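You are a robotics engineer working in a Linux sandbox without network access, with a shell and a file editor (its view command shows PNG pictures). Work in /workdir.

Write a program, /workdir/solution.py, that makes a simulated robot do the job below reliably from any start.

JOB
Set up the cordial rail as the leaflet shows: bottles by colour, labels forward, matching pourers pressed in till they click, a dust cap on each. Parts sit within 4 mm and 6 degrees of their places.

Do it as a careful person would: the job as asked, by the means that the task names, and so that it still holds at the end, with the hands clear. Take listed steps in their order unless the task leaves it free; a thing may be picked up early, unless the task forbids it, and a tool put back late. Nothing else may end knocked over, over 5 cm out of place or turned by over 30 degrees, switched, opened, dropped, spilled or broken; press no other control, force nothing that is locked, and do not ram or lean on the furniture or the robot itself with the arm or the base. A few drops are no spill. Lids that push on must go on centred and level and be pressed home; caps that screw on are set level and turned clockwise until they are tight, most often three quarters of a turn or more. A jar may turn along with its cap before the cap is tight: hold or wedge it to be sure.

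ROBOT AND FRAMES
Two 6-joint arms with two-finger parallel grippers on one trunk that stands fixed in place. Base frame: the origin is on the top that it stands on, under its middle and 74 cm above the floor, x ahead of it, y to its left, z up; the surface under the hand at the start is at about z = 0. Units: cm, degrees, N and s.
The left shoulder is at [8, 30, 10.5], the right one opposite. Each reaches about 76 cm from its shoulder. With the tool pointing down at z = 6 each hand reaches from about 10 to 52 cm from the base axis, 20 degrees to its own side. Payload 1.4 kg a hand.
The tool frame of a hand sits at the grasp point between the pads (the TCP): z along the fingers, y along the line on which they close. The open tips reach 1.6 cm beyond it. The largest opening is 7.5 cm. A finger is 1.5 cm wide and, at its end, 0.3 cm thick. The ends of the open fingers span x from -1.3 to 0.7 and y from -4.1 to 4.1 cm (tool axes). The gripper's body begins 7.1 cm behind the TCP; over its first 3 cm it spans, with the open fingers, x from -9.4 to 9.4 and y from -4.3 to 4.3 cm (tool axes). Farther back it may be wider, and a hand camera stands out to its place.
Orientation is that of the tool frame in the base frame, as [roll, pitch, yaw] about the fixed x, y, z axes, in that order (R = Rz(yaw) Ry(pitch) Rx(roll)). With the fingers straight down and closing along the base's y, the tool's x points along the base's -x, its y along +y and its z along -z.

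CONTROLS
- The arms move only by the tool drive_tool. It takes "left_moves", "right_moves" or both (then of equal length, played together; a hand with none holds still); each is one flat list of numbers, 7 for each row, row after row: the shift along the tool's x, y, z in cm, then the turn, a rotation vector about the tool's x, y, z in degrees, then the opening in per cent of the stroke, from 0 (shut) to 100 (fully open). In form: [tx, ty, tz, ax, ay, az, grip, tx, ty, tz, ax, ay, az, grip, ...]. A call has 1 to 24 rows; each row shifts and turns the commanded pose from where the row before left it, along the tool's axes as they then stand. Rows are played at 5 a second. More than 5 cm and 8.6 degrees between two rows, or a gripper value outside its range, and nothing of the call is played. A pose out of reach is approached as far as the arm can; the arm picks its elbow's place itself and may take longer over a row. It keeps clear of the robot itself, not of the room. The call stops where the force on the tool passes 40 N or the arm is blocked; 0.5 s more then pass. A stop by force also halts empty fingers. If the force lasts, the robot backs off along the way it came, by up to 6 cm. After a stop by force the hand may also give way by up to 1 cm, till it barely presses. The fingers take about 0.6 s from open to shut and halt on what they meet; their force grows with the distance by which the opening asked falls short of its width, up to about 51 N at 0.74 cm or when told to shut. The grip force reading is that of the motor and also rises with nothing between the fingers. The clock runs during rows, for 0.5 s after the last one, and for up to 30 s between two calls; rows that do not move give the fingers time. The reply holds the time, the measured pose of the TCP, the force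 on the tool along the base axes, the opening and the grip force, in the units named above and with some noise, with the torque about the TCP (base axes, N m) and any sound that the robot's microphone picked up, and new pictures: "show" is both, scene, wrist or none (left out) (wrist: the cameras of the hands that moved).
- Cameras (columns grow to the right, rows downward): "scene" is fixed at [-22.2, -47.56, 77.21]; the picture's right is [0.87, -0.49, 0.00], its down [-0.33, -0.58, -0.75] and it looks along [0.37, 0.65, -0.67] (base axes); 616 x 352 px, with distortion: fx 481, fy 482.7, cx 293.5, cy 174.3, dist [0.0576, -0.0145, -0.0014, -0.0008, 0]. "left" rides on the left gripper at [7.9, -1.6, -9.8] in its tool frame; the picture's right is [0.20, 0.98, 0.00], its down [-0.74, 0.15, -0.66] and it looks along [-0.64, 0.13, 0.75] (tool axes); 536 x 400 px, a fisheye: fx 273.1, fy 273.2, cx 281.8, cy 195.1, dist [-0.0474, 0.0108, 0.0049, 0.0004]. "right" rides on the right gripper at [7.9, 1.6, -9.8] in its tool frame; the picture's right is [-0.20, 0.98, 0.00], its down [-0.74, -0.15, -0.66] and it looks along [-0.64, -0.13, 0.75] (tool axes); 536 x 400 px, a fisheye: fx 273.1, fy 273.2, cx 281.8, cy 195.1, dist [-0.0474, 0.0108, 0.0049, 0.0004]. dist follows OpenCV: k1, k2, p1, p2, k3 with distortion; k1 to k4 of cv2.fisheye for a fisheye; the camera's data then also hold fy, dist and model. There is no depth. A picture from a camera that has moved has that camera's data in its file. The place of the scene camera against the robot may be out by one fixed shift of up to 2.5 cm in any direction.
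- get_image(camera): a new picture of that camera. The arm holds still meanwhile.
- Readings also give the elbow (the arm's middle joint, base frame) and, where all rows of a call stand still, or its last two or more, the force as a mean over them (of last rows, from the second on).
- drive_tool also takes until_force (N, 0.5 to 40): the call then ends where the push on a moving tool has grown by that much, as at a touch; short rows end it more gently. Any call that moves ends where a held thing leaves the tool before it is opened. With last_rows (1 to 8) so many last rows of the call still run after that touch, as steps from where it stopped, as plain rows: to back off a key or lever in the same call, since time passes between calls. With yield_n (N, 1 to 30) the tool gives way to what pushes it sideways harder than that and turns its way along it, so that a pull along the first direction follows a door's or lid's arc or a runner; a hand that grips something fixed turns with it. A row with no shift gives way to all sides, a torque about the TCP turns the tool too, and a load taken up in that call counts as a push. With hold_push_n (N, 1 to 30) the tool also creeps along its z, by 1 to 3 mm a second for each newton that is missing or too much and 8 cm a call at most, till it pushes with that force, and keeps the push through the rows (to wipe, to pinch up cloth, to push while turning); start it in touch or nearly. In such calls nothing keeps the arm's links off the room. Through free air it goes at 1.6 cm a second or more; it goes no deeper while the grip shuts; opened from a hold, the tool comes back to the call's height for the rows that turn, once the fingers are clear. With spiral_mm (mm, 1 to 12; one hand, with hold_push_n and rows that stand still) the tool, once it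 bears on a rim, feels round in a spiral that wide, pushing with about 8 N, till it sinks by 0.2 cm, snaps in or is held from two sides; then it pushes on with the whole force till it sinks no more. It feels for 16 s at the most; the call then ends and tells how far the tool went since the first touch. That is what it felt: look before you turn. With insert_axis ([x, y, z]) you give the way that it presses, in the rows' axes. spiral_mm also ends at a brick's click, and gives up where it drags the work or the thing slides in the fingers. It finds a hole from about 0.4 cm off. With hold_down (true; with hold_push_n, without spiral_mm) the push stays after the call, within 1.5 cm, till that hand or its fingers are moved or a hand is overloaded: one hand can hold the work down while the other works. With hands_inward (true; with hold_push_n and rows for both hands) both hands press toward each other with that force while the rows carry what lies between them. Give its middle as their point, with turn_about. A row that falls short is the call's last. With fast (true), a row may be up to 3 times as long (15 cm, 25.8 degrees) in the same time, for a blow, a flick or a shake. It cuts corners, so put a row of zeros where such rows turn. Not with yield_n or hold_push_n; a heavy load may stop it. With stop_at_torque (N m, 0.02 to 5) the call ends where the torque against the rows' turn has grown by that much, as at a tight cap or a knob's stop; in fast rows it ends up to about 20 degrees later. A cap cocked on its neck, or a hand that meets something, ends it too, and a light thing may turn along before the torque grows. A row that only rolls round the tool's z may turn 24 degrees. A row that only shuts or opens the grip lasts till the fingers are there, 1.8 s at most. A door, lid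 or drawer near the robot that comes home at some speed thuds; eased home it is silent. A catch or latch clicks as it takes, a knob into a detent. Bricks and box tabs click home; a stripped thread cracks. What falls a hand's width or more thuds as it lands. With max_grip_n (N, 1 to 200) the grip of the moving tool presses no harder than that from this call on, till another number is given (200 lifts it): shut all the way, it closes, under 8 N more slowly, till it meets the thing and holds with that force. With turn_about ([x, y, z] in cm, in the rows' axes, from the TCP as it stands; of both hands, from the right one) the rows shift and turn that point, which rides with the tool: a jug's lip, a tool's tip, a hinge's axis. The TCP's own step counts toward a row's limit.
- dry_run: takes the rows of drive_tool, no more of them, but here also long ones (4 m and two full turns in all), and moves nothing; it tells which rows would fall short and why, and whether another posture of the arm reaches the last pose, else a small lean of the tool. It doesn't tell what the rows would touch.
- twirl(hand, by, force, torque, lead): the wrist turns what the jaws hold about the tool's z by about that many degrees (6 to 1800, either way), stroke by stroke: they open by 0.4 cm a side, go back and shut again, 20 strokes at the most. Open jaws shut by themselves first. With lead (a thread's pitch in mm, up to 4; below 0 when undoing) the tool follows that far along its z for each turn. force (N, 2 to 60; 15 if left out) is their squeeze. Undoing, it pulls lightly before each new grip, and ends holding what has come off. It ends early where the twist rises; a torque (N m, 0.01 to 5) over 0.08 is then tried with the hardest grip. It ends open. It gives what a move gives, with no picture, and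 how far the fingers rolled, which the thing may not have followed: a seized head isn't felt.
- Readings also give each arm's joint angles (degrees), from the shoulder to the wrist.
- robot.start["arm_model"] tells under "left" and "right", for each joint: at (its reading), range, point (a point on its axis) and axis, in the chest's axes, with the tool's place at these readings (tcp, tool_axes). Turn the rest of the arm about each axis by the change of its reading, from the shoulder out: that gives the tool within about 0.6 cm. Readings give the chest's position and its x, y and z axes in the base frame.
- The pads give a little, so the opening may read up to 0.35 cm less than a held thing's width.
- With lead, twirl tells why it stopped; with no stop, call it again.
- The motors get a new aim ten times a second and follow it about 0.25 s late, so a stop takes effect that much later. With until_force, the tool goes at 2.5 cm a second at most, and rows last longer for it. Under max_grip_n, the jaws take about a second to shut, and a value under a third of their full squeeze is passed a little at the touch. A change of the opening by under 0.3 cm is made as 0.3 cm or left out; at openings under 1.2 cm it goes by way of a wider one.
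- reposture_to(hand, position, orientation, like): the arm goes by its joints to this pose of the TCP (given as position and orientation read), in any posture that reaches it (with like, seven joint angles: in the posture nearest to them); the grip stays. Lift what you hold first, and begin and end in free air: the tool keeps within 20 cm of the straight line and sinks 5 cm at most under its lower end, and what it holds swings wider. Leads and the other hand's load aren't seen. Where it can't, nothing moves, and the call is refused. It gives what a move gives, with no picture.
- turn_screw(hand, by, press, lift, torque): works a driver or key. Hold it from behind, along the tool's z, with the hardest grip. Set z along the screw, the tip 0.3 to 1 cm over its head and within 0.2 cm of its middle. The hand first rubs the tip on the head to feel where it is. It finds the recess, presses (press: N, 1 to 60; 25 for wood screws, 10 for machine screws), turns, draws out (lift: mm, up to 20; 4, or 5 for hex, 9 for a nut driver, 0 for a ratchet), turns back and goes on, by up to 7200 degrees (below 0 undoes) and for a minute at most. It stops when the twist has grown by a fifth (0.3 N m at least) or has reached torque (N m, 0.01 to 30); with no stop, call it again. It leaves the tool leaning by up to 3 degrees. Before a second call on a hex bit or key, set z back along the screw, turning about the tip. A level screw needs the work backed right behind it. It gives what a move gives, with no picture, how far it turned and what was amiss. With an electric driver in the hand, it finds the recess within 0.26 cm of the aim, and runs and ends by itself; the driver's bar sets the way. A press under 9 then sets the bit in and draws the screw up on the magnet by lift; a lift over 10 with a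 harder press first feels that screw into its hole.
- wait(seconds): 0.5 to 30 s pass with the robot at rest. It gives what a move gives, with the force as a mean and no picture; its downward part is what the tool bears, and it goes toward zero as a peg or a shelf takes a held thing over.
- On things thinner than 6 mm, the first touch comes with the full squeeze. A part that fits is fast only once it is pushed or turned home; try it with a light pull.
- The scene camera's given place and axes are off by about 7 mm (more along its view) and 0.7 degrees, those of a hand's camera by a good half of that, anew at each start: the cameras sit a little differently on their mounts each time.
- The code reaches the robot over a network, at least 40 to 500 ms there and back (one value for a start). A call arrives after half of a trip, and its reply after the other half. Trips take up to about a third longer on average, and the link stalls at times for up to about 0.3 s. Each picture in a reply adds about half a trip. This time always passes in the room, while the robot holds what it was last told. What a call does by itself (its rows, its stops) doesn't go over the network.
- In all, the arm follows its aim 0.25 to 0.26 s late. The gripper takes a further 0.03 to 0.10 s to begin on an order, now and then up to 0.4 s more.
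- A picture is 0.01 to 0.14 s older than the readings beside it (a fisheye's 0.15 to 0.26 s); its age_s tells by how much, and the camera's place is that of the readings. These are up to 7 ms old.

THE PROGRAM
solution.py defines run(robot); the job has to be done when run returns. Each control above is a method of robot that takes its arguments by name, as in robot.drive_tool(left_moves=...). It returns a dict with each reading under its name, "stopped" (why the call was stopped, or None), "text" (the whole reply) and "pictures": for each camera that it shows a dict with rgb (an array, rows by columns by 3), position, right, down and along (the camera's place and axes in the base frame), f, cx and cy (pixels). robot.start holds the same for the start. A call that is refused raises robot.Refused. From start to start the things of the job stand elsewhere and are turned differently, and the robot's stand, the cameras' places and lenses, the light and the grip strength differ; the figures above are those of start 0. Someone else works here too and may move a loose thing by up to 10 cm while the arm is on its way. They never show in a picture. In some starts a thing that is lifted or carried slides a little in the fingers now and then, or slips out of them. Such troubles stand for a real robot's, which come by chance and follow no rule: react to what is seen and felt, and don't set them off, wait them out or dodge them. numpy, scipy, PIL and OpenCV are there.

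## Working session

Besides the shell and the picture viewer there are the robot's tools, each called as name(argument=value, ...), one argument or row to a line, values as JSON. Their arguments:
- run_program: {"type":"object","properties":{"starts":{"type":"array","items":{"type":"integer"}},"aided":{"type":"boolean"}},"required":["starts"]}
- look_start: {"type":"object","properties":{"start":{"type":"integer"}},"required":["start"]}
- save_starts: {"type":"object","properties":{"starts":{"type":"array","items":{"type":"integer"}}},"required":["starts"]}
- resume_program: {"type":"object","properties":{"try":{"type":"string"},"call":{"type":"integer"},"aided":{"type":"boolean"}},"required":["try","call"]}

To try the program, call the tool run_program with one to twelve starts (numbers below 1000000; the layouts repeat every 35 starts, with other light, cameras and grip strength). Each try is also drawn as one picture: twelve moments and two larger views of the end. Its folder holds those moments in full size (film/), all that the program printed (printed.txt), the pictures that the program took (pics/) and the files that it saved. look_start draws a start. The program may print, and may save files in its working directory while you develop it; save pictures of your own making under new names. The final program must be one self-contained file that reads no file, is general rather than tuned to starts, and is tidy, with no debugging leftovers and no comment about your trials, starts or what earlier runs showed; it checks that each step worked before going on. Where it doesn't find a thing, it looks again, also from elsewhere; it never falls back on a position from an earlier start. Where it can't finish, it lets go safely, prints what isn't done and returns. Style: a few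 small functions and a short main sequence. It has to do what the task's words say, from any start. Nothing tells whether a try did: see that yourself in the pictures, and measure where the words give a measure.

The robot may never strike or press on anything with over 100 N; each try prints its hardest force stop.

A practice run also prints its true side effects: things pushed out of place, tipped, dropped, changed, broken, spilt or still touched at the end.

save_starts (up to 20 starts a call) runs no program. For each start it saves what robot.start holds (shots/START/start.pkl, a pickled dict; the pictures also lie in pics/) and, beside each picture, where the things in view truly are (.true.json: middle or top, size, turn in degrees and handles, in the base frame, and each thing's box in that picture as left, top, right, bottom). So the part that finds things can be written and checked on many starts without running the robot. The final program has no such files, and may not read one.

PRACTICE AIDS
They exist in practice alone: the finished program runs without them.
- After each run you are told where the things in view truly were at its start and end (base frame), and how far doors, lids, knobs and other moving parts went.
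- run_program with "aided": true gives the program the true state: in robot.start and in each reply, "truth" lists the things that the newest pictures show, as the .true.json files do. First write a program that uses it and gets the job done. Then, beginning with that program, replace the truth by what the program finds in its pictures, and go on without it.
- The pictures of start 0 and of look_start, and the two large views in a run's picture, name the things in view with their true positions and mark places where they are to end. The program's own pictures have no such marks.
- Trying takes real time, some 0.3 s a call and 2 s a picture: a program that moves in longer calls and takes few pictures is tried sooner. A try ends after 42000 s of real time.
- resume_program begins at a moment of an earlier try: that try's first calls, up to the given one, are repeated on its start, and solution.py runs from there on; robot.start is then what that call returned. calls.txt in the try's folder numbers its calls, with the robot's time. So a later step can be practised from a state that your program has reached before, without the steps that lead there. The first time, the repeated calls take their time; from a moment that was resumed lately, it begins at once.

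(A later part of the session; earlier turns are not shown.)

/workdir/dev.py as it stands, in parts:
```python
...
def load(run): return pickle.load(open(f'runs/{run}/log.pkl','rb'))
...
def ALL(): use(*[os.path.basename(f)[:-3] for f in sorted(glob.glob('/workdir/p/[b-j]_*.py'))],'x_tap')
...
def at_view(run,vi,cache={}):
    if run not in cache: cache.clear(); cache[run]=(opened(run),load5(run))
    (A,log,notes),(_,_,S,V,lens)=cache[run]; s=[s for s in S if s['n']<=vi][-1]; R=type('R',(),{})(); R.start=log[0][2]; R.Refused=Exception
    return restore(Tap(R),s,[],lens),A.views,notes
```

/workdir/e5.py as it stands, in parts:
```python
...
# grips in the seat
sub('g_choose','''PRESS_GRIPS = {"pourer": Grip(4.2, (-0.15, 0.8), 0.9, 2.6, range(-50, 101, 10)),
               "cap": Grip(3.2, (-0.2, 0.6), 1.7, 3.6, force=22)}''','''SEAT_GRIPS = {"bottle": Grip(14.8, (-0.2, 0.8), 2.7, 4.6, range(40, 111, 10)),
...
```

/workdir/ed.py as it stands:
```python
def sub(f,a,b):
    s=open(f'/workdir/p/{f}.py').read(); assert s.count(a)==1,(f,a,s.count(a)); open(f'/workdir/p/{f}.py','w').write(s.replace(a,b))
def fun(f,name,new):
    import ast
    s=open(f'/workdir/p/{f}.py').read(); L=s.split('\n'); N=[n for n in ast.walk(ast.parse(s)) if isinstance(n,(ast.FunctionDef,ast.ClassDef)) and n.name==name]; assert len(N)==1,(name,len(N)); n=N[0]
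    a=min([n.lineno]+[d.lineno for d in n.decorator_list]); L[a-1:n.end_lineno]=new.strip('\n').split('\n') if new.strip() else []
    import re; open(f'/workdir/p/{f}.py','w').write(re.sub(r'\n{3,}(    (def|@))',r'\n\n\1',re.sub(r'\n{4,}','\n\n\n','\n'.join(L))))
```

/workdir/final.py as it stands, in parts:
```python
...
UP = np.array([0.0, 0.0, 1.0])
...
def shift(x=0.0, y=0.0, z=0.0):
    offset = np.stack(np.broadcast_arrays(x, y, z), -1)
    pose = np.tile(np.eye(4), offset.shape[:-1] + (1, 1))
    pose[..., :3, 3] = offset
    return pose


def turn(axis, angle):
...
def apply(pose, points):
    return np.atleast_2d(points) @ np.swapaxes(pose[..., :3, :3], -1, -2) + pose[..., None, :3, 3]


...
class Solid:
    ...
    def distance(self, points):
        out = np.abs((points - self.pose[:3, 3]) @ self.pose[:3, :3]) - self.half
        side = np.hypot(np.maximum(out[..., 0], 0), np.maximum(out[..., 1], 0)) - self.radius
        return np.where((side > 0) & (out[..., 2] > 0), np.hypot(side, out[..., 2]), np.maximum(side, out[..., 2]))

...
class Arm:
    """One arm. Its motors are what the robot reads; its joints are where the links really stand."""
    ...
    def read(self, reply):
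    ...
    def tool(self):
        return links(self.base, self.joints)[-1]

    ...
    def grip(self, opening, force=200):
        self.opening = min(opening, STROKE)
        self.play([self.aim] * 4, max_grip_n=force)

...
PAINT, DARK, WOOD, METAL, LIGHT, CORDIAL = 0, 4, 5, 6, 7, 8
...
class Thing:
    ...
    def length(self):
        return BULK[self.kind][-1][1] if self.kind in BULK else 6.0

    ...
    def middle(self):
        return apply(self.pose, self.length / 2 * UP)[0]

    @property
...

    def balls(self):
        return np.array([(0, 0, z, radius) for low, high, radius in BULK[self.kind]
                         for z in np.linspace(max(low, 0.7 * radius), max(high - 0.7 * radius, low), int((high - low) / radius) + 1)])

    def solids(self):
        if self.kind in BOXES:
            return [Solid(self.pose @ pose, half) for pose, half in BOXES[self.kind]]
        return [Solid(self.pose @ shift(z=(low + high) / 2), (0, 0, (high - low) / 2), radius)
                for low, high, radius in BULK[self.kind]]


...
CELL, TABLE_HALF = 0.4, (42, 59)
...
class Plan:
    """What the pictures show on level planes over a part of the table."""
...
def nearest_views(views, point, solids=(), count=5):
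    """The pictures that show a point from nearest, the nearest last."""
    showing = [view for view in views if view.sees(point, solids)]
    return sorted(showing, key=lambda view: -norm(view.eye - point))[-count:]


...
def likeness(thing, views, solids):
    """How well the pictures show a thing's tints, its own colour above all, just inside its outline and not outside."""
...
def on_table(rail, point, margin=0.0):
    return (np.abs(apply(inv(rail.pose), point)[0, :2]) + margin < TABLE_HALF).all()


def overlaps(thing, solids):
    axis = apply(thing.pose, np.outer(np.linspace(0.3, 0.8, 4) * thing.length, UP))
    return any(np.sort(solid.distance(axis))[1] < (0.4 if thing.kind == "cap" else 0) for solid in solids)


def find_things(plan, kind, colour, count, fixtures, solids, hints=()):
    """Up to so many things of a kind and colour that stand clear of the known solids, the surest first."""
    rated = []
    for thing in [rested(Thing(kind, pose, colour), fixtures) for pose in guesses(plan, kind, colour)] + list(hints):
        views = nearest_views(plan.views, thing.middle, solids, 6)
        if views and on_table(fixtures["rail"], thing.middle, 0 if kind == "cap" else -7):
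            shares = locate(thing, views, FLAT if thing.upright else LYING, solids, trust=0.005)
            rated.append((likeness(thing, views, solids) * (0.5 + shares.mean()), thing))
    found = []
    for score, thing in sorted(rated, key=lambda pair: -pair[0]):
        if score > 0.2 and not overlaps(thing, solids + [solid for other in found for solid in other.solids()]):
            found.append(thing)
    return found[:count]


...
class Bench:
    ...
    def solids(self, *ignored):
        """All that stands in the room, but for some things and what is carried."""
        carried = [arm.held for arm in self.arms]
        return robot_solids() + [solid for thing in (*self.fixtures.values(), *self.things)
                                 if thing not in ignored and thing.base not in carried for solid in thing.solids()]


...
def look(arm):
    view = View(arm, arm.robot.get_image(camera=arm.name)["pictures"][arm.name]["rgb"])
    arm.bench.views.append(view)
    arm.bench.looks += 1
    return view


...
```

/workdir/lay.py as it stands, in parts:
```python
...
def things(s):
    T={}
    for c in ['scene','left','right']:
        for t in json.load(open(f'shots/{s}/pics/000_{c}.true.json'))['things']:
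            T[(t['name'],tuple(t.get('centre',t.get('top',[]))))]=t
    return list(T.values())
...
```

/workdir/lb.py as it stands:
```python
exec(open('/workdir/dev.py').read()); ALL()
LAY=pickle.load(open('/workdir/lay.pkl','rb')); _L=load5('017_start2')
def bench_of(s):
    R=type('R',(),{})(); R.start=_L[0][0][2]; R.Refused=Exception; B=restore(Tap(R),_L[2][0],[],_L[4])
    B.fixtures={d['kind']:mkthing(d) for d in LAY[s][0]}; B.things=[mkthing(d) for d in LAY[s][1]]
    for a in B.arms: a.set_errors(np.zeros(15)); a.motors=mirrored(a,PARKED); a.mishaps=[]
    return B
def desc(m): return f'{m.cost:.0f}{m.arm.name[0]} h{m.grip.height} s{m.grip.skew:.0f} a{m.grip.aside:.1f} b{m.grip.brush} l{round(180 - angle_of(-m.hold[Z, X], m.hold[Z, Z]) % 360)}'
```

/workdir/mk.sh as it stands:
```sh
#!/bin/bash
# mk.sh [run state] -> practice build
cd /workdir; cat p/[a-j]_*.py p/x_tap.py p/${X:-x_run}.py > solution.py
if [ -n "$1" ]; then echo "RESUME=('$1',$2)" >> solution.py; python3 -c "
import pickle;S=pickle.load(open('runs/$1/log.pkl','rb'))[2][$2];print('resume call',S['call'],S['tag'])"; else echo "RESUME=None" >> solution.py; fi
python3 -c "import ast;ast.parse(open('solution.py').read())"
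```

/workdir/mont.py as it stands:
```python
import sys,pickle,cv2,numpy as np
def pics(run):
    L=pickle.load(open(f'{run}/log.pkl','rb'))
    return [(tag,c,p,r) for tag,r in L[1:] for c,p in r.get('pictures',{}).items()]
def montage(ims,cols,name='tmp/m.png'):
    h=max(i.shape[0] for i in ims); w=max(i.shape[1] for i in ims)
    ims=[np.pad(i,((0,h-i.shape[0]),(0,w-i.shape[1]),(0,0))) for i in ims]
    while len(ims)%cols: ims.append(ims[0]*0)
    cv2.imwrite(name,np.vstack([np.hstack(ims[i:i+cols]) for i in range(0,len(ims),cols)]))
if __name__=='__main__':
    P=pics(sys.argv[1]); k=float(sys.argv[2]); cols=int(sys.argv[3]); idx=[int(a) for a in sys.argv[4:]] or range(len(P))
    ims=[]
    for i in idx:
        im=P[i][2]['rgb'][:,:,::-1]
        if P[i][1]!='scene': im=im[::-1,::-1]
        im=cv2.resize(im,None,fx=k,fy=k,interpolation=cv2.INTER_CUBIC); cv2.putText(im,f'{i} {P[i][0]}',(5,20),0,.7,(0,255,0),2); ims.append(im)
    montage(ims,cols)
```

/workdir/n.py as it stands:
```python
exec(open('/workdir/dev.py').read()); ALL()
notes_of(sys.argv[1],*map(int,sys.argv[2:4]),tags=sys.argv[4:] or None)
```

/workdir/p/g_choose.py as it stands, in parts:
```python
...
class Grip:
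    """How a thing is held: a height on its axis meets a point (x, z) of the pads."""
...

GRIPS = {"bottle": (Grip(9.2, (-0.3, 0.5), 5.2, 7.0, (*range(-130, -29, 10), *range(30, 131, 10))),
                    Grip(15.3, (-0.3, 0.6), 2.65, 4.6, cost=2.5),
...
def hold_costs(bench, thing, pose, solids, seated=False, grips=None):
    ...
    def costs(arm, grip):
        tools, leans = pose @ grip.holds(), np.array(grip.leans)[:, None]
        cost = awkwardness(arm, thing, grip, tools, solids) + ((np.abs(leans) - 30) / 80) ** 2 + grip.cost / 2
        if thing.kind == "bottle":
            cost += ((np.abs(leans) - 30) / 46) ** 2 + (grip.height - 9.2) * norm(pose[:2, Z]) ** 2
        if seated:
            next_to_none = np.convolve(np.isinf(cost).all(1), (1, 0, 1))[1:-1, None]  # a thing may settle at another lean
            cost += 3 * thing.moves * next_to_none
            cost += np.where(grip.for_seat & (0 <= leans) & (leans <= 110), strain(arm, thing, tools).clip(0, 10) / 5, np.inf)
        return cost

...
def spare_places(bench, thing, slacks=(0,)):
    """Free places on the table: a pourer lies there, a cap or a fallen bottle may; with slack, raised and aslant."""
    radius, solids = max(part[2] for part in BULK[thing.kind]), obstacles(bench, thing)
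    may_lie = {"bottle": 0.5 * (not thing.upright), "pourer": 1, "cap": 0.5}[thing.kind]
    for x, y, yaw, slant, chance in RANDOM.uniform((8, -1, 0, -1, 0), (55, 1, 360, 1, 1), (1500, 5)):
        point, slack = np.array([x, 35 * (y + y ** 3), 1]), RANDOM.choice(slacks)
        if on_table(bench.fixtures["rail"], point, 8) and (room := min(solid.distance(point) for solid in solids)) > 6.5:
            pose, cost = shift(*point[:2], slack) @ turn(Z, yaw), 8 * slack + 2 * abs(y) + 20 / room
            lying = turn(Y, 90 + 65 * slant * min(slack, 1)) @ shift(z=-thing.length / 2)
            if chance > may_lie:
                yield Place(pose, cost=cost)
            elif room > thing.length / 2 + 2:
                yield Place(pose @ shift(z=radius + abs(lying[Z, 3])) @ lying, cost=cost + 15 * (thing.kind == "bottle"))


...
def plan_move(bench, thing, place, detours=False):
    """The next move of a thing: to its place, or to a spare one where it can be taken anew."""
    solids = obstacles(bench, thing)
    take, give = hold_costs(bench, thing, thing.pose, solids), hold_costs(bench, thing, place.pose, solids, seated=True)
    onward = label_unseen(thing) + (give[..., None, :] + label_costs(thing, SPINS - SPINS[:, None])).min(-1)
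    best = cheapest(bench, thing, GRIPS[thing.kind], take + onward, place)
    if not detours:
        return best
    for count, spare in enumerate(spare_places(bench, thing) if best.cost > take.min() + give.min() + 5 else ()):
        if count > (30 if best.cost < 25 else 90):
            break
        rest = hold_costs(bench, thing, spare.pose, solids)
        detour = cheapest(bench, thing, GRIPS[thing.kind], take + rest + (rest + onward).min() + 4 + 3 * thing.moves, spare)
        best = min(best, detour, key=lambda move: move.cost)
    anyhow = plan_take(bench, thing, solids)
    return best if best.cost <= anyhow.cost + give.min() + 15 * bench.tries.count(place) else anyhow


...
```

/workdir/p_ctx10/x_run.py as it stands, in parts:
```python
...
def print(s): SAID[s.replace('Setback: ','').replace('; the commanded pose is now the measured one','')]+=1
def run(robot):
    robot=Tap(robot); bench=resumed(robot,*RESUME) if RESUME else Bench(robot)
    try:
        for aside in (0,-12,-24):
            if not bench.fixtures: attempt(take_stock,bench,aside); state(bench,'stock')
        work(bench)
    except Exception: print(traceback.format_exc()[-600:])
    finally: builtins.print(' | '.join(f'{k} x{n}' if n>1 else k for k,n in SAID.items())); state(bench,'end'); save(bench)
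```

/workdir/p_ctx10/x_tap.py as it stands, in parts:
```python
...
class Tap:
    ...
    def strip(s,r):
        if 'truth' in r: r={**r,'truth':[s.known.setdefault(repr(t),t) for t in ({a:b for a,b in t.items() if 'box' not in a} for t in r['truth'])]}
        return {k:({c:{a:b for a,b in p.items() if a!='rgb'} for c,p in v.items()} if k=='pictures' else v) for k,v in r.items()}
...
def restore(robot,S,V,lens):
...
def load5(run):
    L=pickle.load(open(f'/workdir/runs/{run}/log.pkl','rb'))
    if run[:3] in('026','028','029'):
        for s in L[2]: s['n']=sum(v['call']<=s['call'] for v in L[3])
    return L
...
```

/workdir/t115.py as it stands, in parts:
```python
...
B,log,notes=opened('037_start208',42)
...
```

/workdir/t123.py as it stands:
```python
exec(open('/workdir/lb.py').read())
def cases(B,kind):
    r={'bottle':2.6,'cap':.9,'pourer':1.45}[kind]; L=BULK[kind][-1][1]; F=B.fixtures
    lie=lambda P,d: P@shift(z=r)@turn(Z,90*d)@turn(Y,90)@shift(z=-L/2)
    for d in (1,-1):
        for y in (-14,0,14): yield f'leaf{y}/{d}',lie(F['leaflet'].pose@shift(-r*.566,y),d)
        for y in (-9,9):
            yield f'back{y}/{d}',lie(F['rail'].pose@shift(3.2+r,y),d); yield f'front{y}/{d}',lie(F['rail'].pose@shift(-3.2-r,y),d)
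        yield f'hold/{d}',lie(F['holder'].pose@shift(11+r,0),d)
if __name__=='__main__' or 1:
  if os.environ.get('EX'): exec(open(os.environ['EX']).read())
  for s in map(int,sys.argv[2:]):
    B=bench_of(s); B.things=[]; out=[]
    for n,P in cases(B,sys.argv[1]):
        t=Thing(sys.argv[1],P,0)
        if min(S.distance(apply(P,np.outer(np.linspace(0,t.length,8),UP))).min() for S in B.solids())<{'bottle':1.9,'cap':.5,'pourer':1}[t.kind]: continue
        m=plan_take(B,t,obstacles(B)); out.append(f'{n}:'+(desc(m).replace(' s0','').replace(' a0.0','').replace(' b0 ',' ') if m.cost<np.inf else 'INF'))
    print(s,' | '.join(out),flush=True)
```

```bash
cd /workdir && cat > g.py <<'E'
# g.py RUN call.. : pictures of a final-build run by call number
import sys,glob,os,cv2,numpy as np
from mont import montage
run=sys.argv[1]; calls=[int(l.split()[0]) for l in open(f'runs/{run}/calls.txt') if 'get_image' in l]
fs=[f for f in sorted(glob.glob(f'runs/{run}/pics/*.png'),key=lambda f:int(os.path.basename(f).split('_')[0])) if not os.path.basename(f).startswith('000')]
print(len(calls),len(fs)); M=dict(zip(calls,fs)); out=[]
for c in map(int,sys.argv[2:]):
    im=cv2.imread(M[c])[::-1,::-1].copy(); cv2.putText(im,f'{c} {os.path.basename(M[c])}',(4,16),0,.5,(0,255,0),1); out.append(im)
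montage(out,3)
E
python3 g.py 044_start1015 158 162 165 174 184 187
```

```text
402 402
```

View /workdir/tmp/m.png

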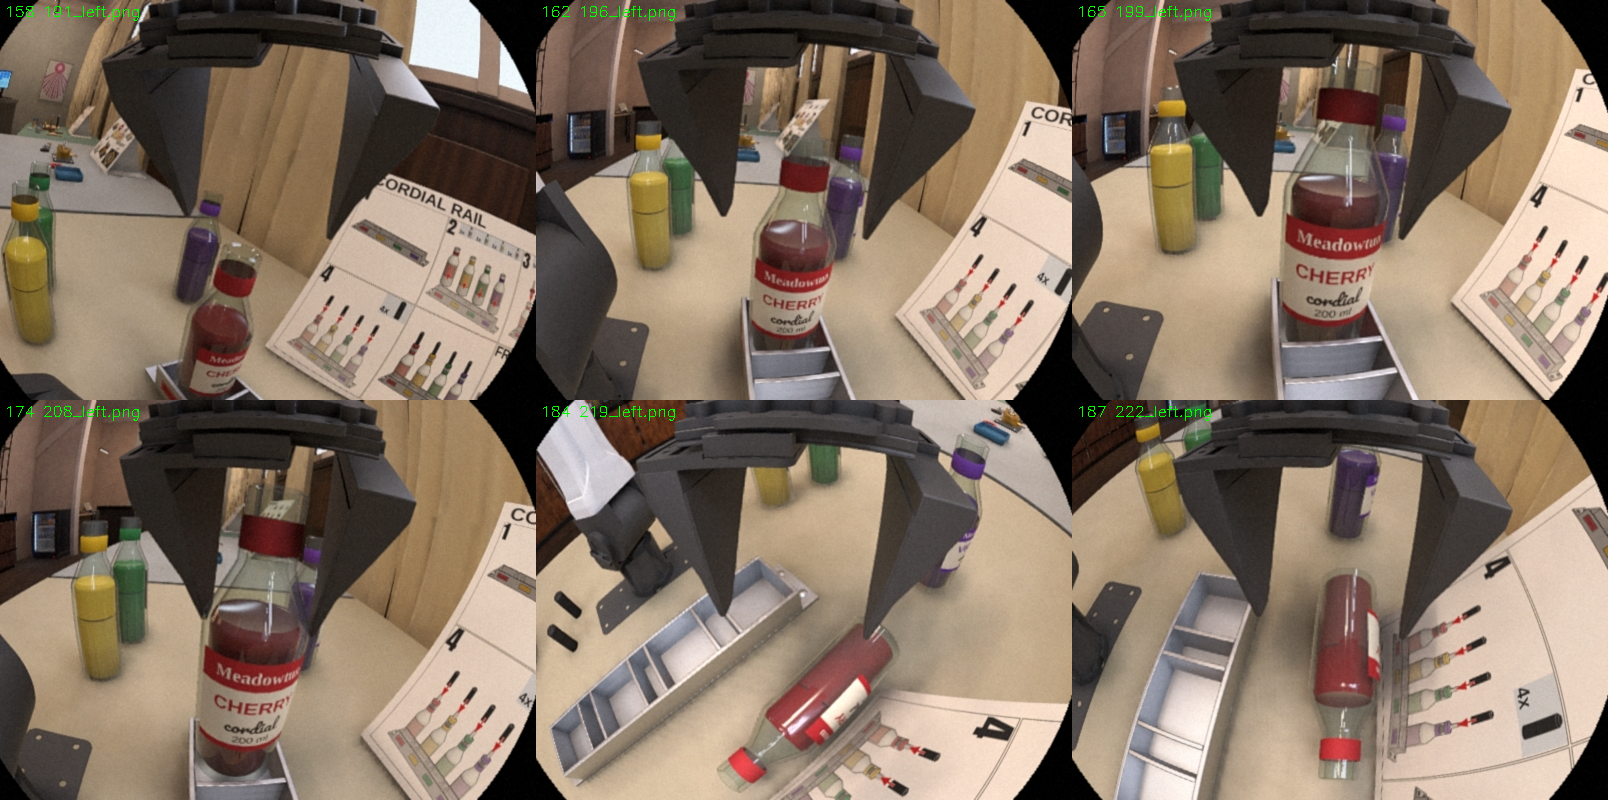

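```bash
cd /workdir && export OMP_NUM_THREADS=1 && cat > t124.py <<'E'
exec(open('/workdir/lb.py').read())
# height of the pad point on the bottle's axis, and lean, at each 'held' note
for run in sys.argv[1:]:
    log,notes,S,V,lens=load5(run); R=type('R',(),{})(); R.start=log[0][2]; R.Refused=Exception; B=restore(Tap(R),S[1],[],lens); out=[]; cur=None
    for c,tag,t,v,a in notes:
        if tag=='move' and t['kind']=='bottle': cur=[c,a[2].split('/')[0],a[3],'P' if t['pose'][2,3]>.3 and t['pose'][2,2]>.9 else 'L' if t['pose'][2,2]<.9 else '',[]]; out.append(cur)
        elif tag=='move': cur=None
        if cur and tag=='setback' and ('left the tool' in a[0] or 'slipped' in a[0]): cur[4].append((99,0))
        if cur and tag=='held' and t['kind']=='bottle':
            n,k,r=next(log[j] for j in range(c,0,-1) if log[j][0]=='drive_tool')
            arm=B.arms[V[v]['arm']=='right']; arm.read(r); P=inv(t['pose'])@arm.tool@shift(-.3,0,.5)
            cur[4].append((P[2,3],np.degrees(np.arccos(-P[2,2]))))
    odd=[o for o in out if o[4] and (o[3]=='L' or max(abs(h-float(o[1][1:])) for h,l in o[4])>.6)]
    print(run[:3]+run[9:],len(out),' | '.join(f"{o[0]}{o[3]} {o[1]} l{o[2]}: "+' '.join('OUT' if h>50 else f'{h:.1f}/{l:.0f}' for h,l in o[4][:3]+o[4][3:][-1:]) for o in odd),flush=True)
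E
python3 t124.py $(ls runs | grep -E "^03[679]|^043") 2>&1 | cut -c1-330
```

```text
036101 17 239P h15.3 l40: OUT | 275P h8.8 l40: 9.2/38 9.4/39 9.4/38 9.0/38 | 713 h15.3 l60: 16.9/64 16.8/65
036110 0 
036126 9 80 h8.8 l40: OUT | 130 h8.8 l30: 9.1/31 9.8/32 9.8/32 9.8/30 | 564 h15.3 l40: 15.9/41 16.1/38 16.1/39
036208 10 398P h8.8 l30: 9.3/30 9.4/28 9.4/29 9.5/29
036215 8 515 h15.3 l40: OUT
036244 6 
036255 6 171 h8.8 l30: 9.1/33 9.1/36 9.5/34 9.1/34
036270 5 
036276 16 
037110 6 
037208 19 948P h8.8 l30: 9.7/32 10.1/31 10.1/31
037315 19 637 h15.3 l50: 15.3/50 OUT | 682L h8.8 l-50: 8.5/50 8.6/50 8.6/50
037318 5 
037319 5 
037321 6 
037322 6 123 h8.8 l30: 9.2/31 9.8/32 9.8/31 9.8/31
037326 6 
037327 4 
039328 5 
039329 7 233 h8.8 l70: 8.0/69 7.8/68 7.8/67 | 367 h8.8 l60: 9.1/62 9.5/61 9.5/60 9.5/60
039330 10 79 h8.8 l60: OUT | 125 h8.8 l30: OUT
039331 6 
039332 6 
039333 6 
039334 6 
039348 11 1106P h8.8 l30: 9.3/33 9.6/37 9.6/37
039383 13 80 h15.3 l70: 15.4/70 15.5/70 16.0/71 | 138 h15.3 l70: OUT | 998P h8.8 l30: 9.3/32 9.5/35 9.3/33 | 1460 h15.3 l40: 15.4/40 16.1/44 16.2/45 16.1/45
043335 7 
043336 8 
043337 5 
043338 6 
043339 6 
043340 4 
043341 6 
043342 6 
043418 11 
```

```bash
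cd /workdir && export OMP_NUM_THREADS=1 && python3 - <<'E'
exec(open('ed.py').read())
sub('g_choose','''(Grip(9.2, (-0.3, 0.5), 5.2, 7.0, (*range(-130, -29, 10), *range(30, 131, 10))),''','''(Grip(8.4, (-0.3, 0.5), 5.2, 7.0, (*range(-130, -49, 10), *range(50, 131, 10))),
                    Grip(9.1, (-0.3, 0.5), 5.2, 7.0, (-40, -30, 30, 40)),''')
sub('g_choose','(grip.height - 9.2)','(grip.height - 8.4)')
s=open('p/x_run.py').read()
s=s.replace("    try:\n        for aside","""    S0=pickle.load(open('/workdir/shots/'+open('/workdir/tmp/mid').read().strip()+'/start.pkl','rb'))
    for a in bench.arms:
        b=Arm(type('R',(),{'start':S0})(),a.name,None); a.first_bent,a.first_position=b.first_bent,b.first_position
    try:
        for aside""").replace("robot=Tap(robot);","robot=Tap(robot); robot.start={**robot.r.wait(seconds=0.5),'pictures':pickle.load(open('/workdir/shots/'+open('/workdir/tmp/mid').read().strip()+'/start.pkl','rb'))['pictures']};")
open('p/x_mid.py','w').write(s)
E
echo 1015 > tmp/mid; X=x_mid ./mk.sh; cat p/x_mid.py
```

```text
import builtins,collections
SAID=collections.Counter()
def print(s): SAID[s.replace('Setback: ','').replace('; the commanded pose is now the measured one','')]+=1
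def run(robot):
    robot=Tap(robot); robot.start={**robot.r.wait(seconds=0.5),'pictures':pickle.load(open('/workdir/shots/'+open('/workdir/tmp/mid').read().strip()+'/start.pkl','rb'))['pictures']}; bench=resumed(robot,*RESUME) if RESUME else Bench(robot)
    S0=pickle.load(open('/workdir/shots/'+open('/workdir/tmp/mid').read().strip()+'/start.pkl','rb'))
    for a in bench.arms:
        b=Arm(type('R',(),{'start':S0})(),a.name,None); a.first_bent,a.first_position=b.first_bent,b.first_position
    try:
        for aside in (0,-12,-24):
            if not bench.fixtures: attempt(take_stock,bench,aside); state(bench,'stock')
        work(bench)
    except Exception: print(traceback.format_exc()[-600:])
    finally: builtins.print(' | '.join(f'{k} x{n}' if n>1 else k for k,n in SAID.items())); state(bench,'end'); save(bench)
```

resume_program(
  try="044_start1015",
  call=187,
  aided=true,
)

```text
start 1015: the program ran to its end; ended at 5404 s after 2387 calls; force stops 0; side effects: none; picture: runs/046_start1015/film.png
truly, at the start (base frame, cm): cherry cordial bottle middle [23.0, 60.1, 8.3], turned 82.0 degrees; black dust cap middle [6.5, 14.3, 2.6], turned 86.0 degrees; lemon cordial bottle middle [7.3, 50.7, 8.3], turned -171.0 degrees; black dust cap middle [15.3, -11.4, 3.4], turned 71.0 degrees; mint cordial bottle middle [8.7, 59.5, 8.3], turned -173.0 degrees; violet cordial bottle middle [30.8, 54.1, 8.3], turned 99.0 degrees; black dust cap middle [9.2, -12.3, 3.4], turned -91.0 degrees; red pourer middle [20.4, -6.6, 4.8], turned -91.0 degrees; yellow pourer middle [26.6, 0.5, 1.5], turned 69.0 degrees; green pourer middle [20.2, -12.6, 4.8], turned -91.0 degrees; purple pourer middle [36.1, -7.1, 1.5], turned 75.0 degrees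; leaflet middle [45.2, 20.3, 13.3], turned -84.0 degrees; pourer holder middle [17.8, -9.5, 1.5], turned -91.0 degrees
truly, at the end (base frame, cm): cherry cordial bottle middle [21.1, 37.6, 8.8], turned -91.0 degrees; black dust cap middle [21.1, 20.8, 20.8], turned 45.0 degrees; lemon cordial bottle middle [21.1, 29.1, 8.8], turned -93.0 degrees; black dust cap middle [36.1, -35.6, 0.9], turned 13.0 degrees; mint cordial bottle middle [21.1, 20.8, 8.8], turned -90.0 degrees; black dust cap middle [20.9, 12.3, 20.8], turned 10.0 degrees; violet cordial bottle middle [21.0, 12.4, 8.8], turned -91.0 degrees; black dust cap middle [21.1, 37.7, 20.8], turned 46.0 degrees; red pourer middle [21.1, 37.6, 18.8], turned 9.0 degrees; yellow pourer middle [21.1, 29.1, 18.8], turned -126.0 degrees; green pourer middle [21.1, 20.8, 18.8], turned -106.0 degrees; purple pourer middle [21.0, 12.4, 18.8], turned -96.0 degrees
stopped in row 24 (right hand): the held thing left the tool | the cap had to be searched for x7 | the cap is not where it was x5 | the cap is no longer where it was | the left arm finds no free way x3 | Not done: the cap of the yellow cordial
```

```bash
cd /workdir && export OMP_NUM_THREADS=1; python3 n.py 046_start1015 0 4000 move setback 2>&1 | cut -c1-150 | head -60; python3 n.py 046_start1015 1350 4000 examine refit 2>&1 | grep " cap " | cut -c1-170 | head -60
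```

```text
81 move yellow bottle 9.24 left h9.1/s0/a0.0/b0 30 True
150 move yellow bottle 7.44 right h15.3/s0/a0.0/b0 70 True
227 move yellow bottle 4.25 right h8.4/s0/a0.0/b0 60 True
299 move purple bottle 3.21 left h9.1/s0/a0.0/b0 30 True
378 move green bottle 10.00 left h9.1/s0/a0.0/b0 30 False
430 move green bottle 6.38 left h15.3/s0/a0.0/b0 40 True
513 move red bottle 28.47 left h14.6/s0/a0.0/b0 60 False
561 move red bottle 5.23 left h15.3/s0/a0.0/b0 30 True
632 move red pourer 5.63 left h4.3/s0/a0.0/b0 40 True
743 move yellow pourer 11.15 right h6/s0/a0.0/b0 100 True
868 move green pourer 5.00 right h4.3/s0/a0.0/b0 50 True
985 move purple pourer 6.27 right h4.3/s0/a0.0/b0 90 True
1104 move cap 10.14 left h3.7/s0/a0.0/b0 40 True
1223 move cap 4.35 right h3.7/s0/a0.0/b0 50 True
1351 move cap 2.19 right h4.2/s0/a0.0/b0 50 False
1403 move cap 29.77 right h4.2/s0/a0.0/b0 60 False
1424 setback  stopped in row 24 (right hand): the held thing left the tool; the commanded pose is now the measured one
1508 setback  the cap had to be searched for
1517 move cap 3.67 right h3.7/s0/a0.0/b0 50 True
1672 move cap 18.33 right h3.7/s0/a0.0/b0 50 False
1682 setback  the cap is not where it was
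1762 setback  the cap had to be searched for
1771 move cap 19.36 right h3.7/s0/a0.0/b0 50 False
1782 setback  the cap is not where it was
1798 move cap 27.22 right h4.2/s0/a0.0/b0 60 False
1808 setback  the cap is not where it was
1894 setback  the cap had to be searched for
1908 move cap 9.47 right h2.6/s0/a0.5/b0 180 False
1914 setback  the cap is no longer where it was
1941 setback  the left arm finds no free way
1943 setback  the left arm finds no free way
1945 setback  the left arm finds no free way
2044 setback  the cap had to be searched for
2123 setback  the cap had to be searched for
2135 move cap 23.34 right h3.7/s0/a0.0/b0 50 False
2146 setback  the cap is not where it was
2164 move cap 24.89 right h3.7/s0/a0.0/b0 50 False
2175 setback  the cap is not where it was
2261 setback  the cap had to be searched for
2341 setback  the cap had to be searched for
1351 examine cap v310 1 | true [1.1, 16.3, 2.6] t0 y75 err [-0.63 -0.24  0.31] tilt 0.0
1364 refit cap v314 0.95 0.73708445 | true [1.1, 16.3, 2.6] t0 y75 err [-0.23  0.11  0.37] tilt 0.0
1368 refit cap v315 0.75 0.5870418 | true [1.1, 16.3, 2.6] t0 y75 err [-0.27  0.08  0.52] tilt 0.0
1395 refit cap v319 0.65 0.5510992 | true [46.7, -14.5, 2.6] t0 y14 err [ 0.01  0.03 -0.08] tilt 0.9
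1399 examine cap v320 1 | true [15.3, -11.4, 3.4] t0 y71 err [ 0.03  0.09 -0.14] tilt 0.0
1403 examine cap v321 1 | true [15.3, -11.4, 3.4] t0 y71 err [ 0.09 -0.05 -0.08] tilt 0.0
1413 refit cap v325 0.68 0.7209653 | true [15.3, -11.4, 3.4] t0 y71 err [ 0.01  0.19 -0.04] tilt 0.0
1416 refit cap v326 0.78 0.66503763 | true [15.3, -11.4, 3.4] t0 y71 err [-0.93 -0.05  0.24] tilt 0.0
1432 examine cap v328 0 | true [36.1, -35.6, 0.9] t89 y13 err [-12.4    5.83   1.66] tilt 9.5
1436 examine cap v329 0 | true [36.1, -35.6, 0.9] t89 y13 err [-12.4    5.83   1.66] tilt 9.5
1440 examine cap v330 0 | true [36.1, -35.6, 0.9] t89 y13 err [-12.4    5.83   1.66] tilt 9.5
1514 examine cap v361 1 | true [46.7, -14.5, 2.6] t0 y14 err [-0.01  0.1  -0.15] tilt 0.0
1517 examine cap v362 1 | true [46.7, -14.5, 2.6] t0 y14 err [-0.04  0.02 -0.08] tilt 0.0
1527 refit cap v366 0.96 0.7826087 | true [46.7, -14.5, 2.6] t0 y14 err [ 0.   -0.06 -0.07] tilt 0.0
1529 refit cap v367 0.95 0.7663541 | true [46.7, -14.5, 2.6] t0 y14 err [-0.   -0.11  0.  ] tilt 0.0
1585 refit cap v377 0.76 0.64921856 | true [20.9, 12.3, 20.8] t2 y10 err [ 0.27 -0.05  0.28] tilt 2.2
1669 examine cap v410 0 | true [36.1, -35.6, 0.9] t89 y13 err [-0.31  1.54  1.84] tilt 0.0
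1672 examine cap v411 1 | true [36.1, -35.6, 0.9] t89 y13 err [-0.41  1.44  1.81] tilt 0.0
1682 refit cap v415 0.22 0.2402485 | true [36.1, -35.6, 0.9] t89 y13 err [-0.55  1.55  1.76] tilt 0.0
1688 examine cap v416 0 | true [36.1, -35.6, 0.9] t89 y13 err [-0.41  1.44  1.81] tilt 0.0
1691 examine cap v417 0 | true [36.1, -35.6, 0.9] t89 y13 err [-0.41  1.44  1.81] tilt 0.0
1694 examine cap v418 0 | true [36.1, -35.6, 0.9] t89 y13 err [-0.41  1.44  1.81] tilt 0.0
1768 examine cap v449 0 | true [36.1, -35.6, 0.9] t89 y13 err [-0.3   1.58  1.82] tilt 0.0
1771 examine cap v450 1 | true [36.1, -35.6, 0.9] t89 y13 err [-0.51  1.52  1.99] tilt 0.0
1782 refit cap v454 0.18 0.23262289 | true [36.1, -35.6, 0.9] t89 y13 err [-0.77  1.63  1.88] tilt 0.0
1788 examine cap v455 1 | true [36.1, -35.6, 0.9] t89 y13 err [-0.3   1.48  1.85] tilt 0.0
1792 examine cap v456 1 | true [36.1, -35.6, 0.9] t89 y13 err [-0.31  1.48  1.85] tilt 0.0
1795 examine cap v457 0 | true [36.1, -35.6, 0.9] t89 y13 err [-0.31  1.48  1.85] tilt 0.0
1798 examine cap v458 1 | true [36.1, -35.6, 0.9] t89 y13 err [-0.49  1.46  1.71] tilt 0.0
1808 refit cap v462 0.19 0.24514964 | true [36.1, -35.6, 0.9] t89 y13 err [-0.44  1.48  1.78] tilt 0.0
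1814 examine cap v463 0 | true [36.1, -35.6, 0.9] t89 y13 err [-0.49  1.46  1.71] tilt 0.0
1817 examine cap v464 1 | true [36.1, -35.6, 0.9] t89 y13 err [-0.53  1.34  1.75] tilt 0.0
1820 examine cap v465 0 | true [36.1, -35.6, 0.9] t89 y13 err [-0.53  1.34  1.75] tilt 0.0
1823 examine cap v466 0 | true [36.1, -35.6, 0.9] t89 y13 err [-0.53  1.34  1.75] tilt 0.0
1826 examine cap v467 0 | true [36.1, -35.6, 0.9] t89 y13 err [-0.53  1.34  1.75] tilt 0.0
1900 examine cap v498 0 | true [36.1, -35.6, 0.9] t89 y13 err [-32.47   1.23   1.69] tilt 0.0
1904 examine cap v499 1 | true [36.1, -35.6, 0.9] t89 y13 err [-44.28   5.5   -0.03] tilt 95.3
1920 examine cap v503 0 | true [36.1, -35.6, 0.9] t89 y13 err [-44.28   5.5   -0.03] tilt 95.3
1926 examine cap v504 1 | true [20.9, 12.3, 20.8] t2 y10 err [-25.38 -26.27 -19.85] tilt 88.0
1935 examine cap v506 0 | true [36.1, -35.6, 0.9] t89 y13 err [-40.58  21.63   0.05] tilt 92.0
1941 examine cap v507 0 | true [36.1, -35.6, 0.9] t89 y13 err [-40.58  21.63   0.05] tilt 92.0
1952 examine cap v508 0 | true [36.1, -35.6, 0.9] t89 y13 err [-40.58  21.63   0.05] tilt 92.0
1958 examine cap v509 0 | true [20.9, 12.3, 20.8] t2 y10 err [-25.38 -26.27 -19.85] tilt 92.0
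1961 examine cap v510 1 | true [21.1, 20.8, 20.8] t0 y45 err [-13.55 -26.33 -19.87] tilt 89.7
1970 examine cap v512 1 | true [36.1, -35.6, 0.9] t89 y13 err [-16.01  22.95   4.73] tilt 0.0
1973 examine cap v513 0 | true [36.1, -35.6, 0.9] t89 y13 err [-16.01  22.95   4.73] tilt 0.0
1976 examine cap v514 0 | true [36.1, -35.6, 0.9] t89 y13 err [-16.01  22.95   4.73] tilt 0.0
2049 examine cap v545 0 | true [36.1, -35.6, 0.9] t89 y13 err [-0.24  1.51  1.93] tilt 0.0
2052 examine cap v546 0 | true [36.1, -35.6, 0.9] t89 y13 err [-0.24  1.51  1.93] tilt 0.0
2055 examine cap v547 0 | true [36.1, -35.6, 0.9] t89 y13 err [-0.24  1.51  1.93] tilt 0.0
2129 examine cap v578 1 | true [36.1, -35.6, 0.9] t89 y13 err [-0.57  1.43  1.8 ] tilt 0.0
2132 examine cap v579 0 | true [36.1, -35.6, 0.9] t89 y13 err [-0.57  1.43  1.8 ] tilt 0.0
2135 examine cap v580 1 | true [36.1, -35.6, 0.9] t89 y13 err [-0.56  1.57  1.92] tilt 0.0
2146 refit cap v584 0.25 0.26307115 | true [36.1, -35.6, 0.9] t89 y13 err [-0.64  1.61  1.81] tilt 0.0
2152 examine cap v585 0 | true [36.1, -35.6, 0.9] t89 y13 err [-0.56  1.57  1.92] tilt 0.0
2155 examine cap v586 1 | true [36.1, -35.6, 0.9] t89 y13 err [-0.5   1.53  1.94] tilt 0.0
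2158 examine cap v587 0 | true [36.1, -35.6, 0.9] t89 y13 err [-0.5   1.53  1.94] tilt 0.0
2161 examine cap v588 0 | true [36.1, -35.6, 0.9] t89 y13 err [-0.5   1.53  1.94] tilt 0.0
2164 examine cap v589 1 | true [36.1, -35.6, 0.9] t89 y13 err [-0.46  1.79  2.06] tilt 0.0
2175 refit cap v593 0.18 0.2311452 | true [36.1, -35.6, 0.9] t89 y13 err [-0.52  1.53  1.83] tilt 0.0
```

```bash
cd /workdir && export OMP_NUM_THREADS=1 && cat w.py; sed -n 60,140p dev.py | cut -c1-260; python3 w.py 046_start1015 410 411 415 416 417 418 2>&1 | head
```

```text
# w.py RUN views... : full views with the model of all things as they were at the last state before
exec(open('/workdir/dev.py').read()); ALL()
run=sys.argv[1]; vis=list(map(int,sys.argv[2:])); B,log,notes=opened(run); S=load5(run)[2]; ims=[]
for vi in vis:
    v=B.views[vi]; s=[s for s in S if s['n']<=vi][-1]; im=v.rgb.copy()
    for d in s['fix']+s['things']:
        t=mkthing(d)
        if t.kind in BULK: P=apply(t.pose,outline(t,v.eye)[0])
        else: P=np.vstack([apply(so.pose,np.linspace(a,b,40)*so.half) for so in t.solids()[:2] for a,b in combinations(product((-1,1),repeat=3),2) if sum(np.array(a)!=b)==1])
        dots(im,v.pixels(P[(P-v.eye)@v.pose[:3,2]>0]),r=.4)
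    ims.append(im)
show(ims,3,1,labels=vis)
    for z in np.arange(np.ceil(zr[0]),zr[1],step):
        cv2.putText(im,f'{z:g}',(0,int((zr[1]-z)*k)+3),0,.4,(0,0,255),1)
        for x in np.arange(-half+1,half,step): dots(im,np.array([(x+half)*k,(zr[1]-z)*k]))
    return im
def xyz(T): return np.r_[T[:3,3],angle_of(T[1,0],T[0,0])]
def true_things(T):
    out=[]
    for t in T:
        w=t['name'].split(); k=w[-1]
        if k in BULK:
            th=Thing(k,shift(*t['centre'])@turn(Z,t['yaw'])@turn(Y,t['tilt'] if t['tilt']>30 else 0)@shift(z=-BULK[k][-1][1]/2),NAMES.get(w[0],DARK)); th.t=t; out.append(th)
    return out
def versus(th,TT):
    u=min([u for u in TT if u.name==th.name],key=lambda u:norm(u.middle-th.middle)); c=u.pose[:3,2]@th.pose[:3,2]
    return u,th.middle-u.middle,np.degrees(np.arccos(np.clip(abs(c) if th.kind=='cap' else c,-1,1)))
def draw(th,v,half=6,n=200,txt=''):
    im,pr=crop(v,th.middle if th.kind in BULK else th.pose[:3,3],half,n); dots(im,pr(apply(th.pose,outline(th,v.eye)[0])),r=.5); cv2.putText(im,txt,(4,n-6),0,.45,(255,0,0),1); return im
def ALL(): use(*[os.path.basename(f)[:-3] for f in sorted(glob.glob('/workdir/p/[b-j]_*.py'))],'x_tap')
def mkthing(d): t=Thing.__new__(Thing); vars(t).update(pickle.loads(pickle.dumps(d))); return t
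def opened(run,k=-1):
    log,notes,S,V,lens=load5(run); R=type('R',(),{})(); R.start=log[0][2]; R.Refused=Exception
    return restore(Tap(R),S[k],with_pics(run,log,V if k==-1 else V[:S[k]['n']]),lens),log,notes
def fm(x): return f'{x:.2f}' if isinstance(x,float) else str(x)
def notes_of(run,lo=0,hi=9999,tags=None):
    B,log,notes=opened(run)
    for c,tag,d,vi,a in notes:
        if lo<=c<=hi and (not tags or tag in tags):
            s=f'{c} {tag} '+(mkthing(d).name if d else '')+(f' v{vi}' if vi is not None else '')+' '+' '.join(map(fm,a))
            if vi is not None and d and B.views[vi].truth:
                try: u,e,an=versus(mkthing(d),true_things(B.views[vi].truth)); s+=f" | true {u.t['centre']} t{u.t['tilt']} y{u.t['yaw']:.0f} err {e} tilt {np.degrees(np.arccos(min(1,d['pose'][2,2]))):.1f}"
                except ValueError: pass
            print(s)
    return B,log,notes
def full(run,vis,k=1.15,cols=3):
    B,log,notes=opened(run); M={vi:cv2.resize(B.views[vi].rgb,None,fx=k,fy=k,interpolation=cv2.INTER_CUBIC) for vi in vis}
    for c,tag,d,vi,a in notes:
        if vi in vis and d: t=mkthing(d); v=B.views[vi]; dots(M[vi],(v.pixels(apply(t.pose,outline(t,v.eye)[0]))+.5)*k-.5,r=.6)
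    show(list(M.values()),cols,labels=vis)
def at_view(run,vi,cache={}):
    if run not in cache: cache.clear(); cache[run]=(opened(run),load5(run))
    (A,log,notes),(_,_,S,V,lens)=cache[run]; s=[s for s in S if s['n']<=vi][-1]; R=type('R',(),{})(); R.start=log[0][2]; R.Refused=Exception
    return restore(Tap(R),s,[],lens),A.views,notes
```

View /workdir/tmp/m.png

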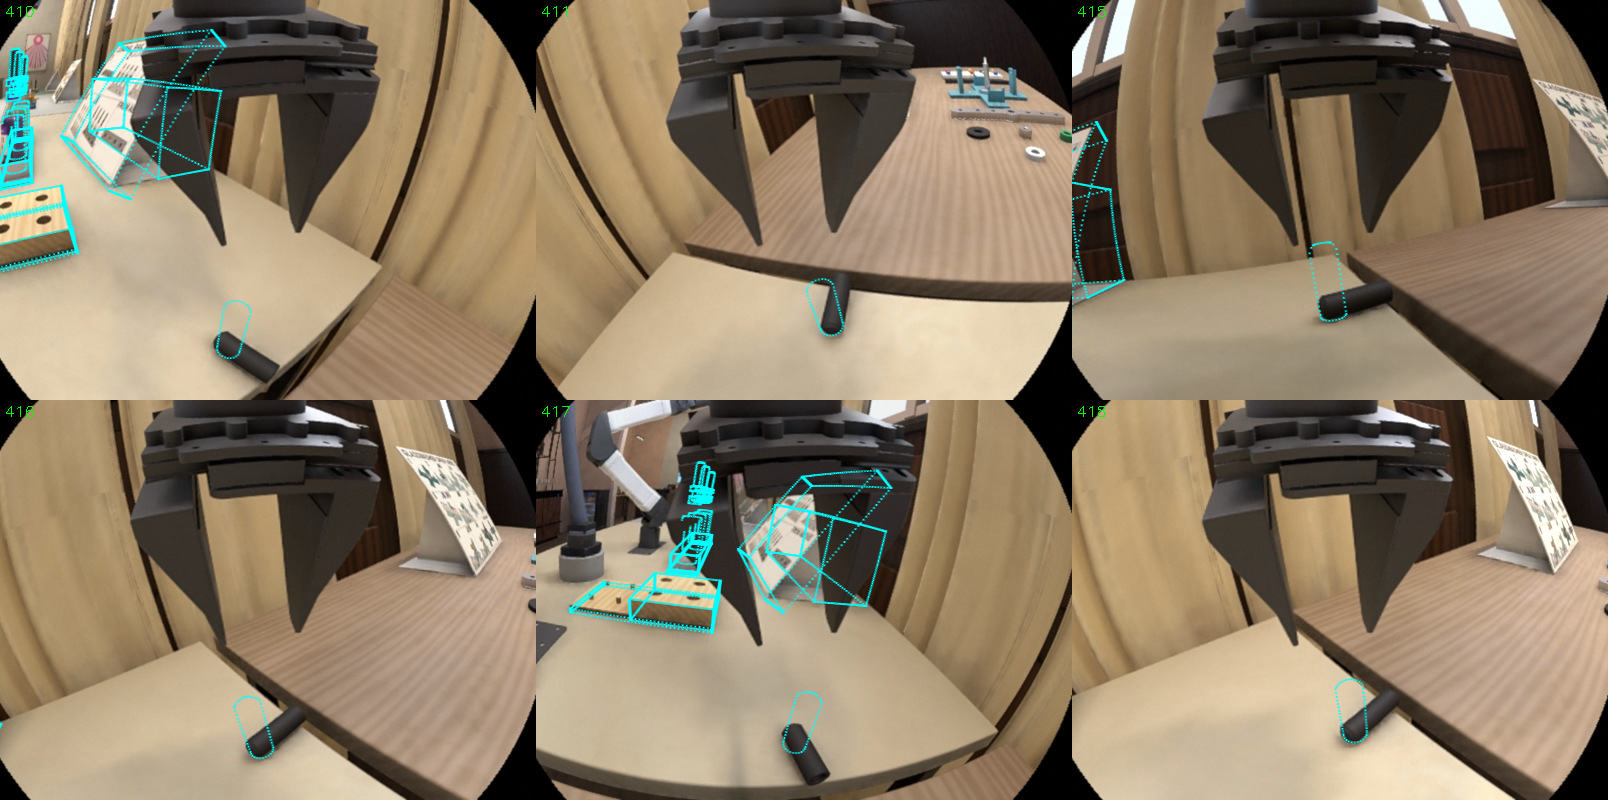

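```bash
cd /workdir && export OMP_NUM_THREADS=1 && python3 - <<'E'
exec(open('ed.py').read())
fun('e_find','on_table','''
def from_edge(rail, points):
    """How far from the table's edge the innermost of some points is; the rail marks the table's middle."""
    return (TABLE_HALF - np.abs(apply(inv(rail.pose), points)[:, :2])).min(1).max()
''')
sub('e_find','''        if views and on_table(fixtures["rail"], thing.middle, 0 if kind == "cap" else -7):''','''        if views and from_edge(fixtures["rail"], thing.axis((0.1, 0.9))) > (0 if kind == "cap" else -7):''')
sub('e_find','''    axis = apply(thing.pose, np.outer(np.linspace(0.3, 0.8, 4) * thing.length, UP))
''','''    axis = thing.axis(np.linspace(0.3, 0.8, 4))
''')
sub('d_see','''        return apply(self.pose, self.length / 2 * UP)[0]
''','''        return self.axis(0.5)[0]
''')
sub('d_see','''    def balls(self):''','''    def axis(self, shares):
        """The points on its axis at these shares of its length."""
        return apply(self.pose, np.outer(shares, self.length * UP))

    def balls(self):''')
sub('g_choose','''        if on_table(bench.fixtures["rail"], point, 8) and (room := min(solid.distance(point) for solid in solids)) > 6.5:
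            pose, cost = shift(*point[:2], slack) @ turn(Z, yaw), 8 * slack + 2 * abs(y) + 20 / room''','''        if (inland := from_edge(bench.fixtures["rail"], point)) > 8 and (room := min(solid.distance(point) for solid in solids)) > 6.5:
            pose, cost = shift(*point[:2], slack) @ turn(Z, yaw), 8 * slack + 2 * abs(y) + 20 / room + 30 / inland''')
sub('g_choose','''take + rest + (rest + onward).min() + 4 + 3 * thing.moves, spare)''','''take + rest + (rest + onward).min() + spare.cost + 3 * thing.moves, spare)''')
E
grep -n on_table p/*.py; cat > t125.py <<'E'
exec(open('/workdir/dev.py').read()); ALL()
B,V,notes=at_view('046_start1015',410)
t=[t for t in B.things if t.kind=='cap' and not t.place][0]; B.things.remove(t)
for vs in ((410,),(410,411),(416,417),(416,),range(331,361),range(380,410),range(468,498)):
    views=[V[i] for i in vs]; plan=Plan(views,t.middle[:2],(16,16)) if len(vs)<5 else Plan(views)
    print(vs,[(f.middle,f.upright,round(likeness(f,nearest_views(views,f.middle,B.solids(),6),B.solids()),2)) for f in find_things(plan,'cap',DARK,3,B.fixtures,B.solids())])
E
python3 t125.py
```

```text
(410,) [(array([ 36.02, -35.57,   0.71]), np.False_, np.float32(0.65))]
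(410, 411) [(array([ 35.98, -35.57,   0.77]), np.False_, np.float32(0.67)), (array([ 35.68, -34.16,   2.71]), np.True_, np.float32(0.32))]
(416, 417) []
(416,) [(array([ 35.99, -35.81,   0.77]), np.False_, np.float32(0.59))]
range(331, 361) [(array([ 46.6 , -14.51,   2.42]), np.True_, np.float32(0.91)), (array([ 36.08, -35.84,   0.52]), np.False_, np.float32(0.72)), (array([ 35.77, -34.06,   2.74]), np.True_, np.float32(0.34))]
range(380, 410) [(array([ 36.06, -35.61,   0.68]), np.False_, np.float32(0.74)), (array([ 35.78, -34.07,   2.74]), np.True_, np.float32(0.39))]
range(468, 498) [(array([ 36.04, -35.79,   0.61]), np.False_, np.float32(0.71)), (array([  3.59, -34.34,   2.59]), np.True_, np.float32(0.4)), (array([ 35.75, -34.05,   2.71]), np.True_, np.float32(0.33))]
```

```bash
cd /workdir && export OMP_NUM_THREADS=1 && python3 n.py 046_start1015 1380 1700 state | cut -c1-100; sed -n 1610,1618p runs/046_start1015/calls.txt; python3 - <<'E'
import pickle
L=pickle.load(open('/workdir/runs/046_start1015/log.pkl','rb'))[0]
print([(i+188,L[i][0]) for i in range(1422,1431)])
E
```

```text
1396 state  22 cap 2322 334 283
1429 state  23 cap 2385 351 284
1510 state  24 cap 2502 359 302
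1597 state  25 cap 2654 369 303
1665 state  26 cap 2754 376 303
1685 state  27 cap 2785 383 303
1610 3285.2 s drive_tool
1611 3285.3 s get_image
1612 3291.3 s drive_tool
1613 3292.3 s drive_tool
1614 3293.1 s reposture_to
1615 3294.7 s drive_tool
1616 3295.5 s reposture_to
1617 3296.3 s reposture_to
1618 3300.0 s drive_tool
[(1610, 'drive_tool'), (1611, 'get_image'), (1612, 'drive_tool'), (1613, 'drive_tool'), (1614, 'reposture_to'), (1615, 'drive_tool'), (1616, 'reposture_to'), (1617, 'reposture_to'), (1618, 'drive_tool')]
```

```bash
cd /workdir && ./mk.sh 046_start1015 23
```

```text
resume call 1429 cap
```

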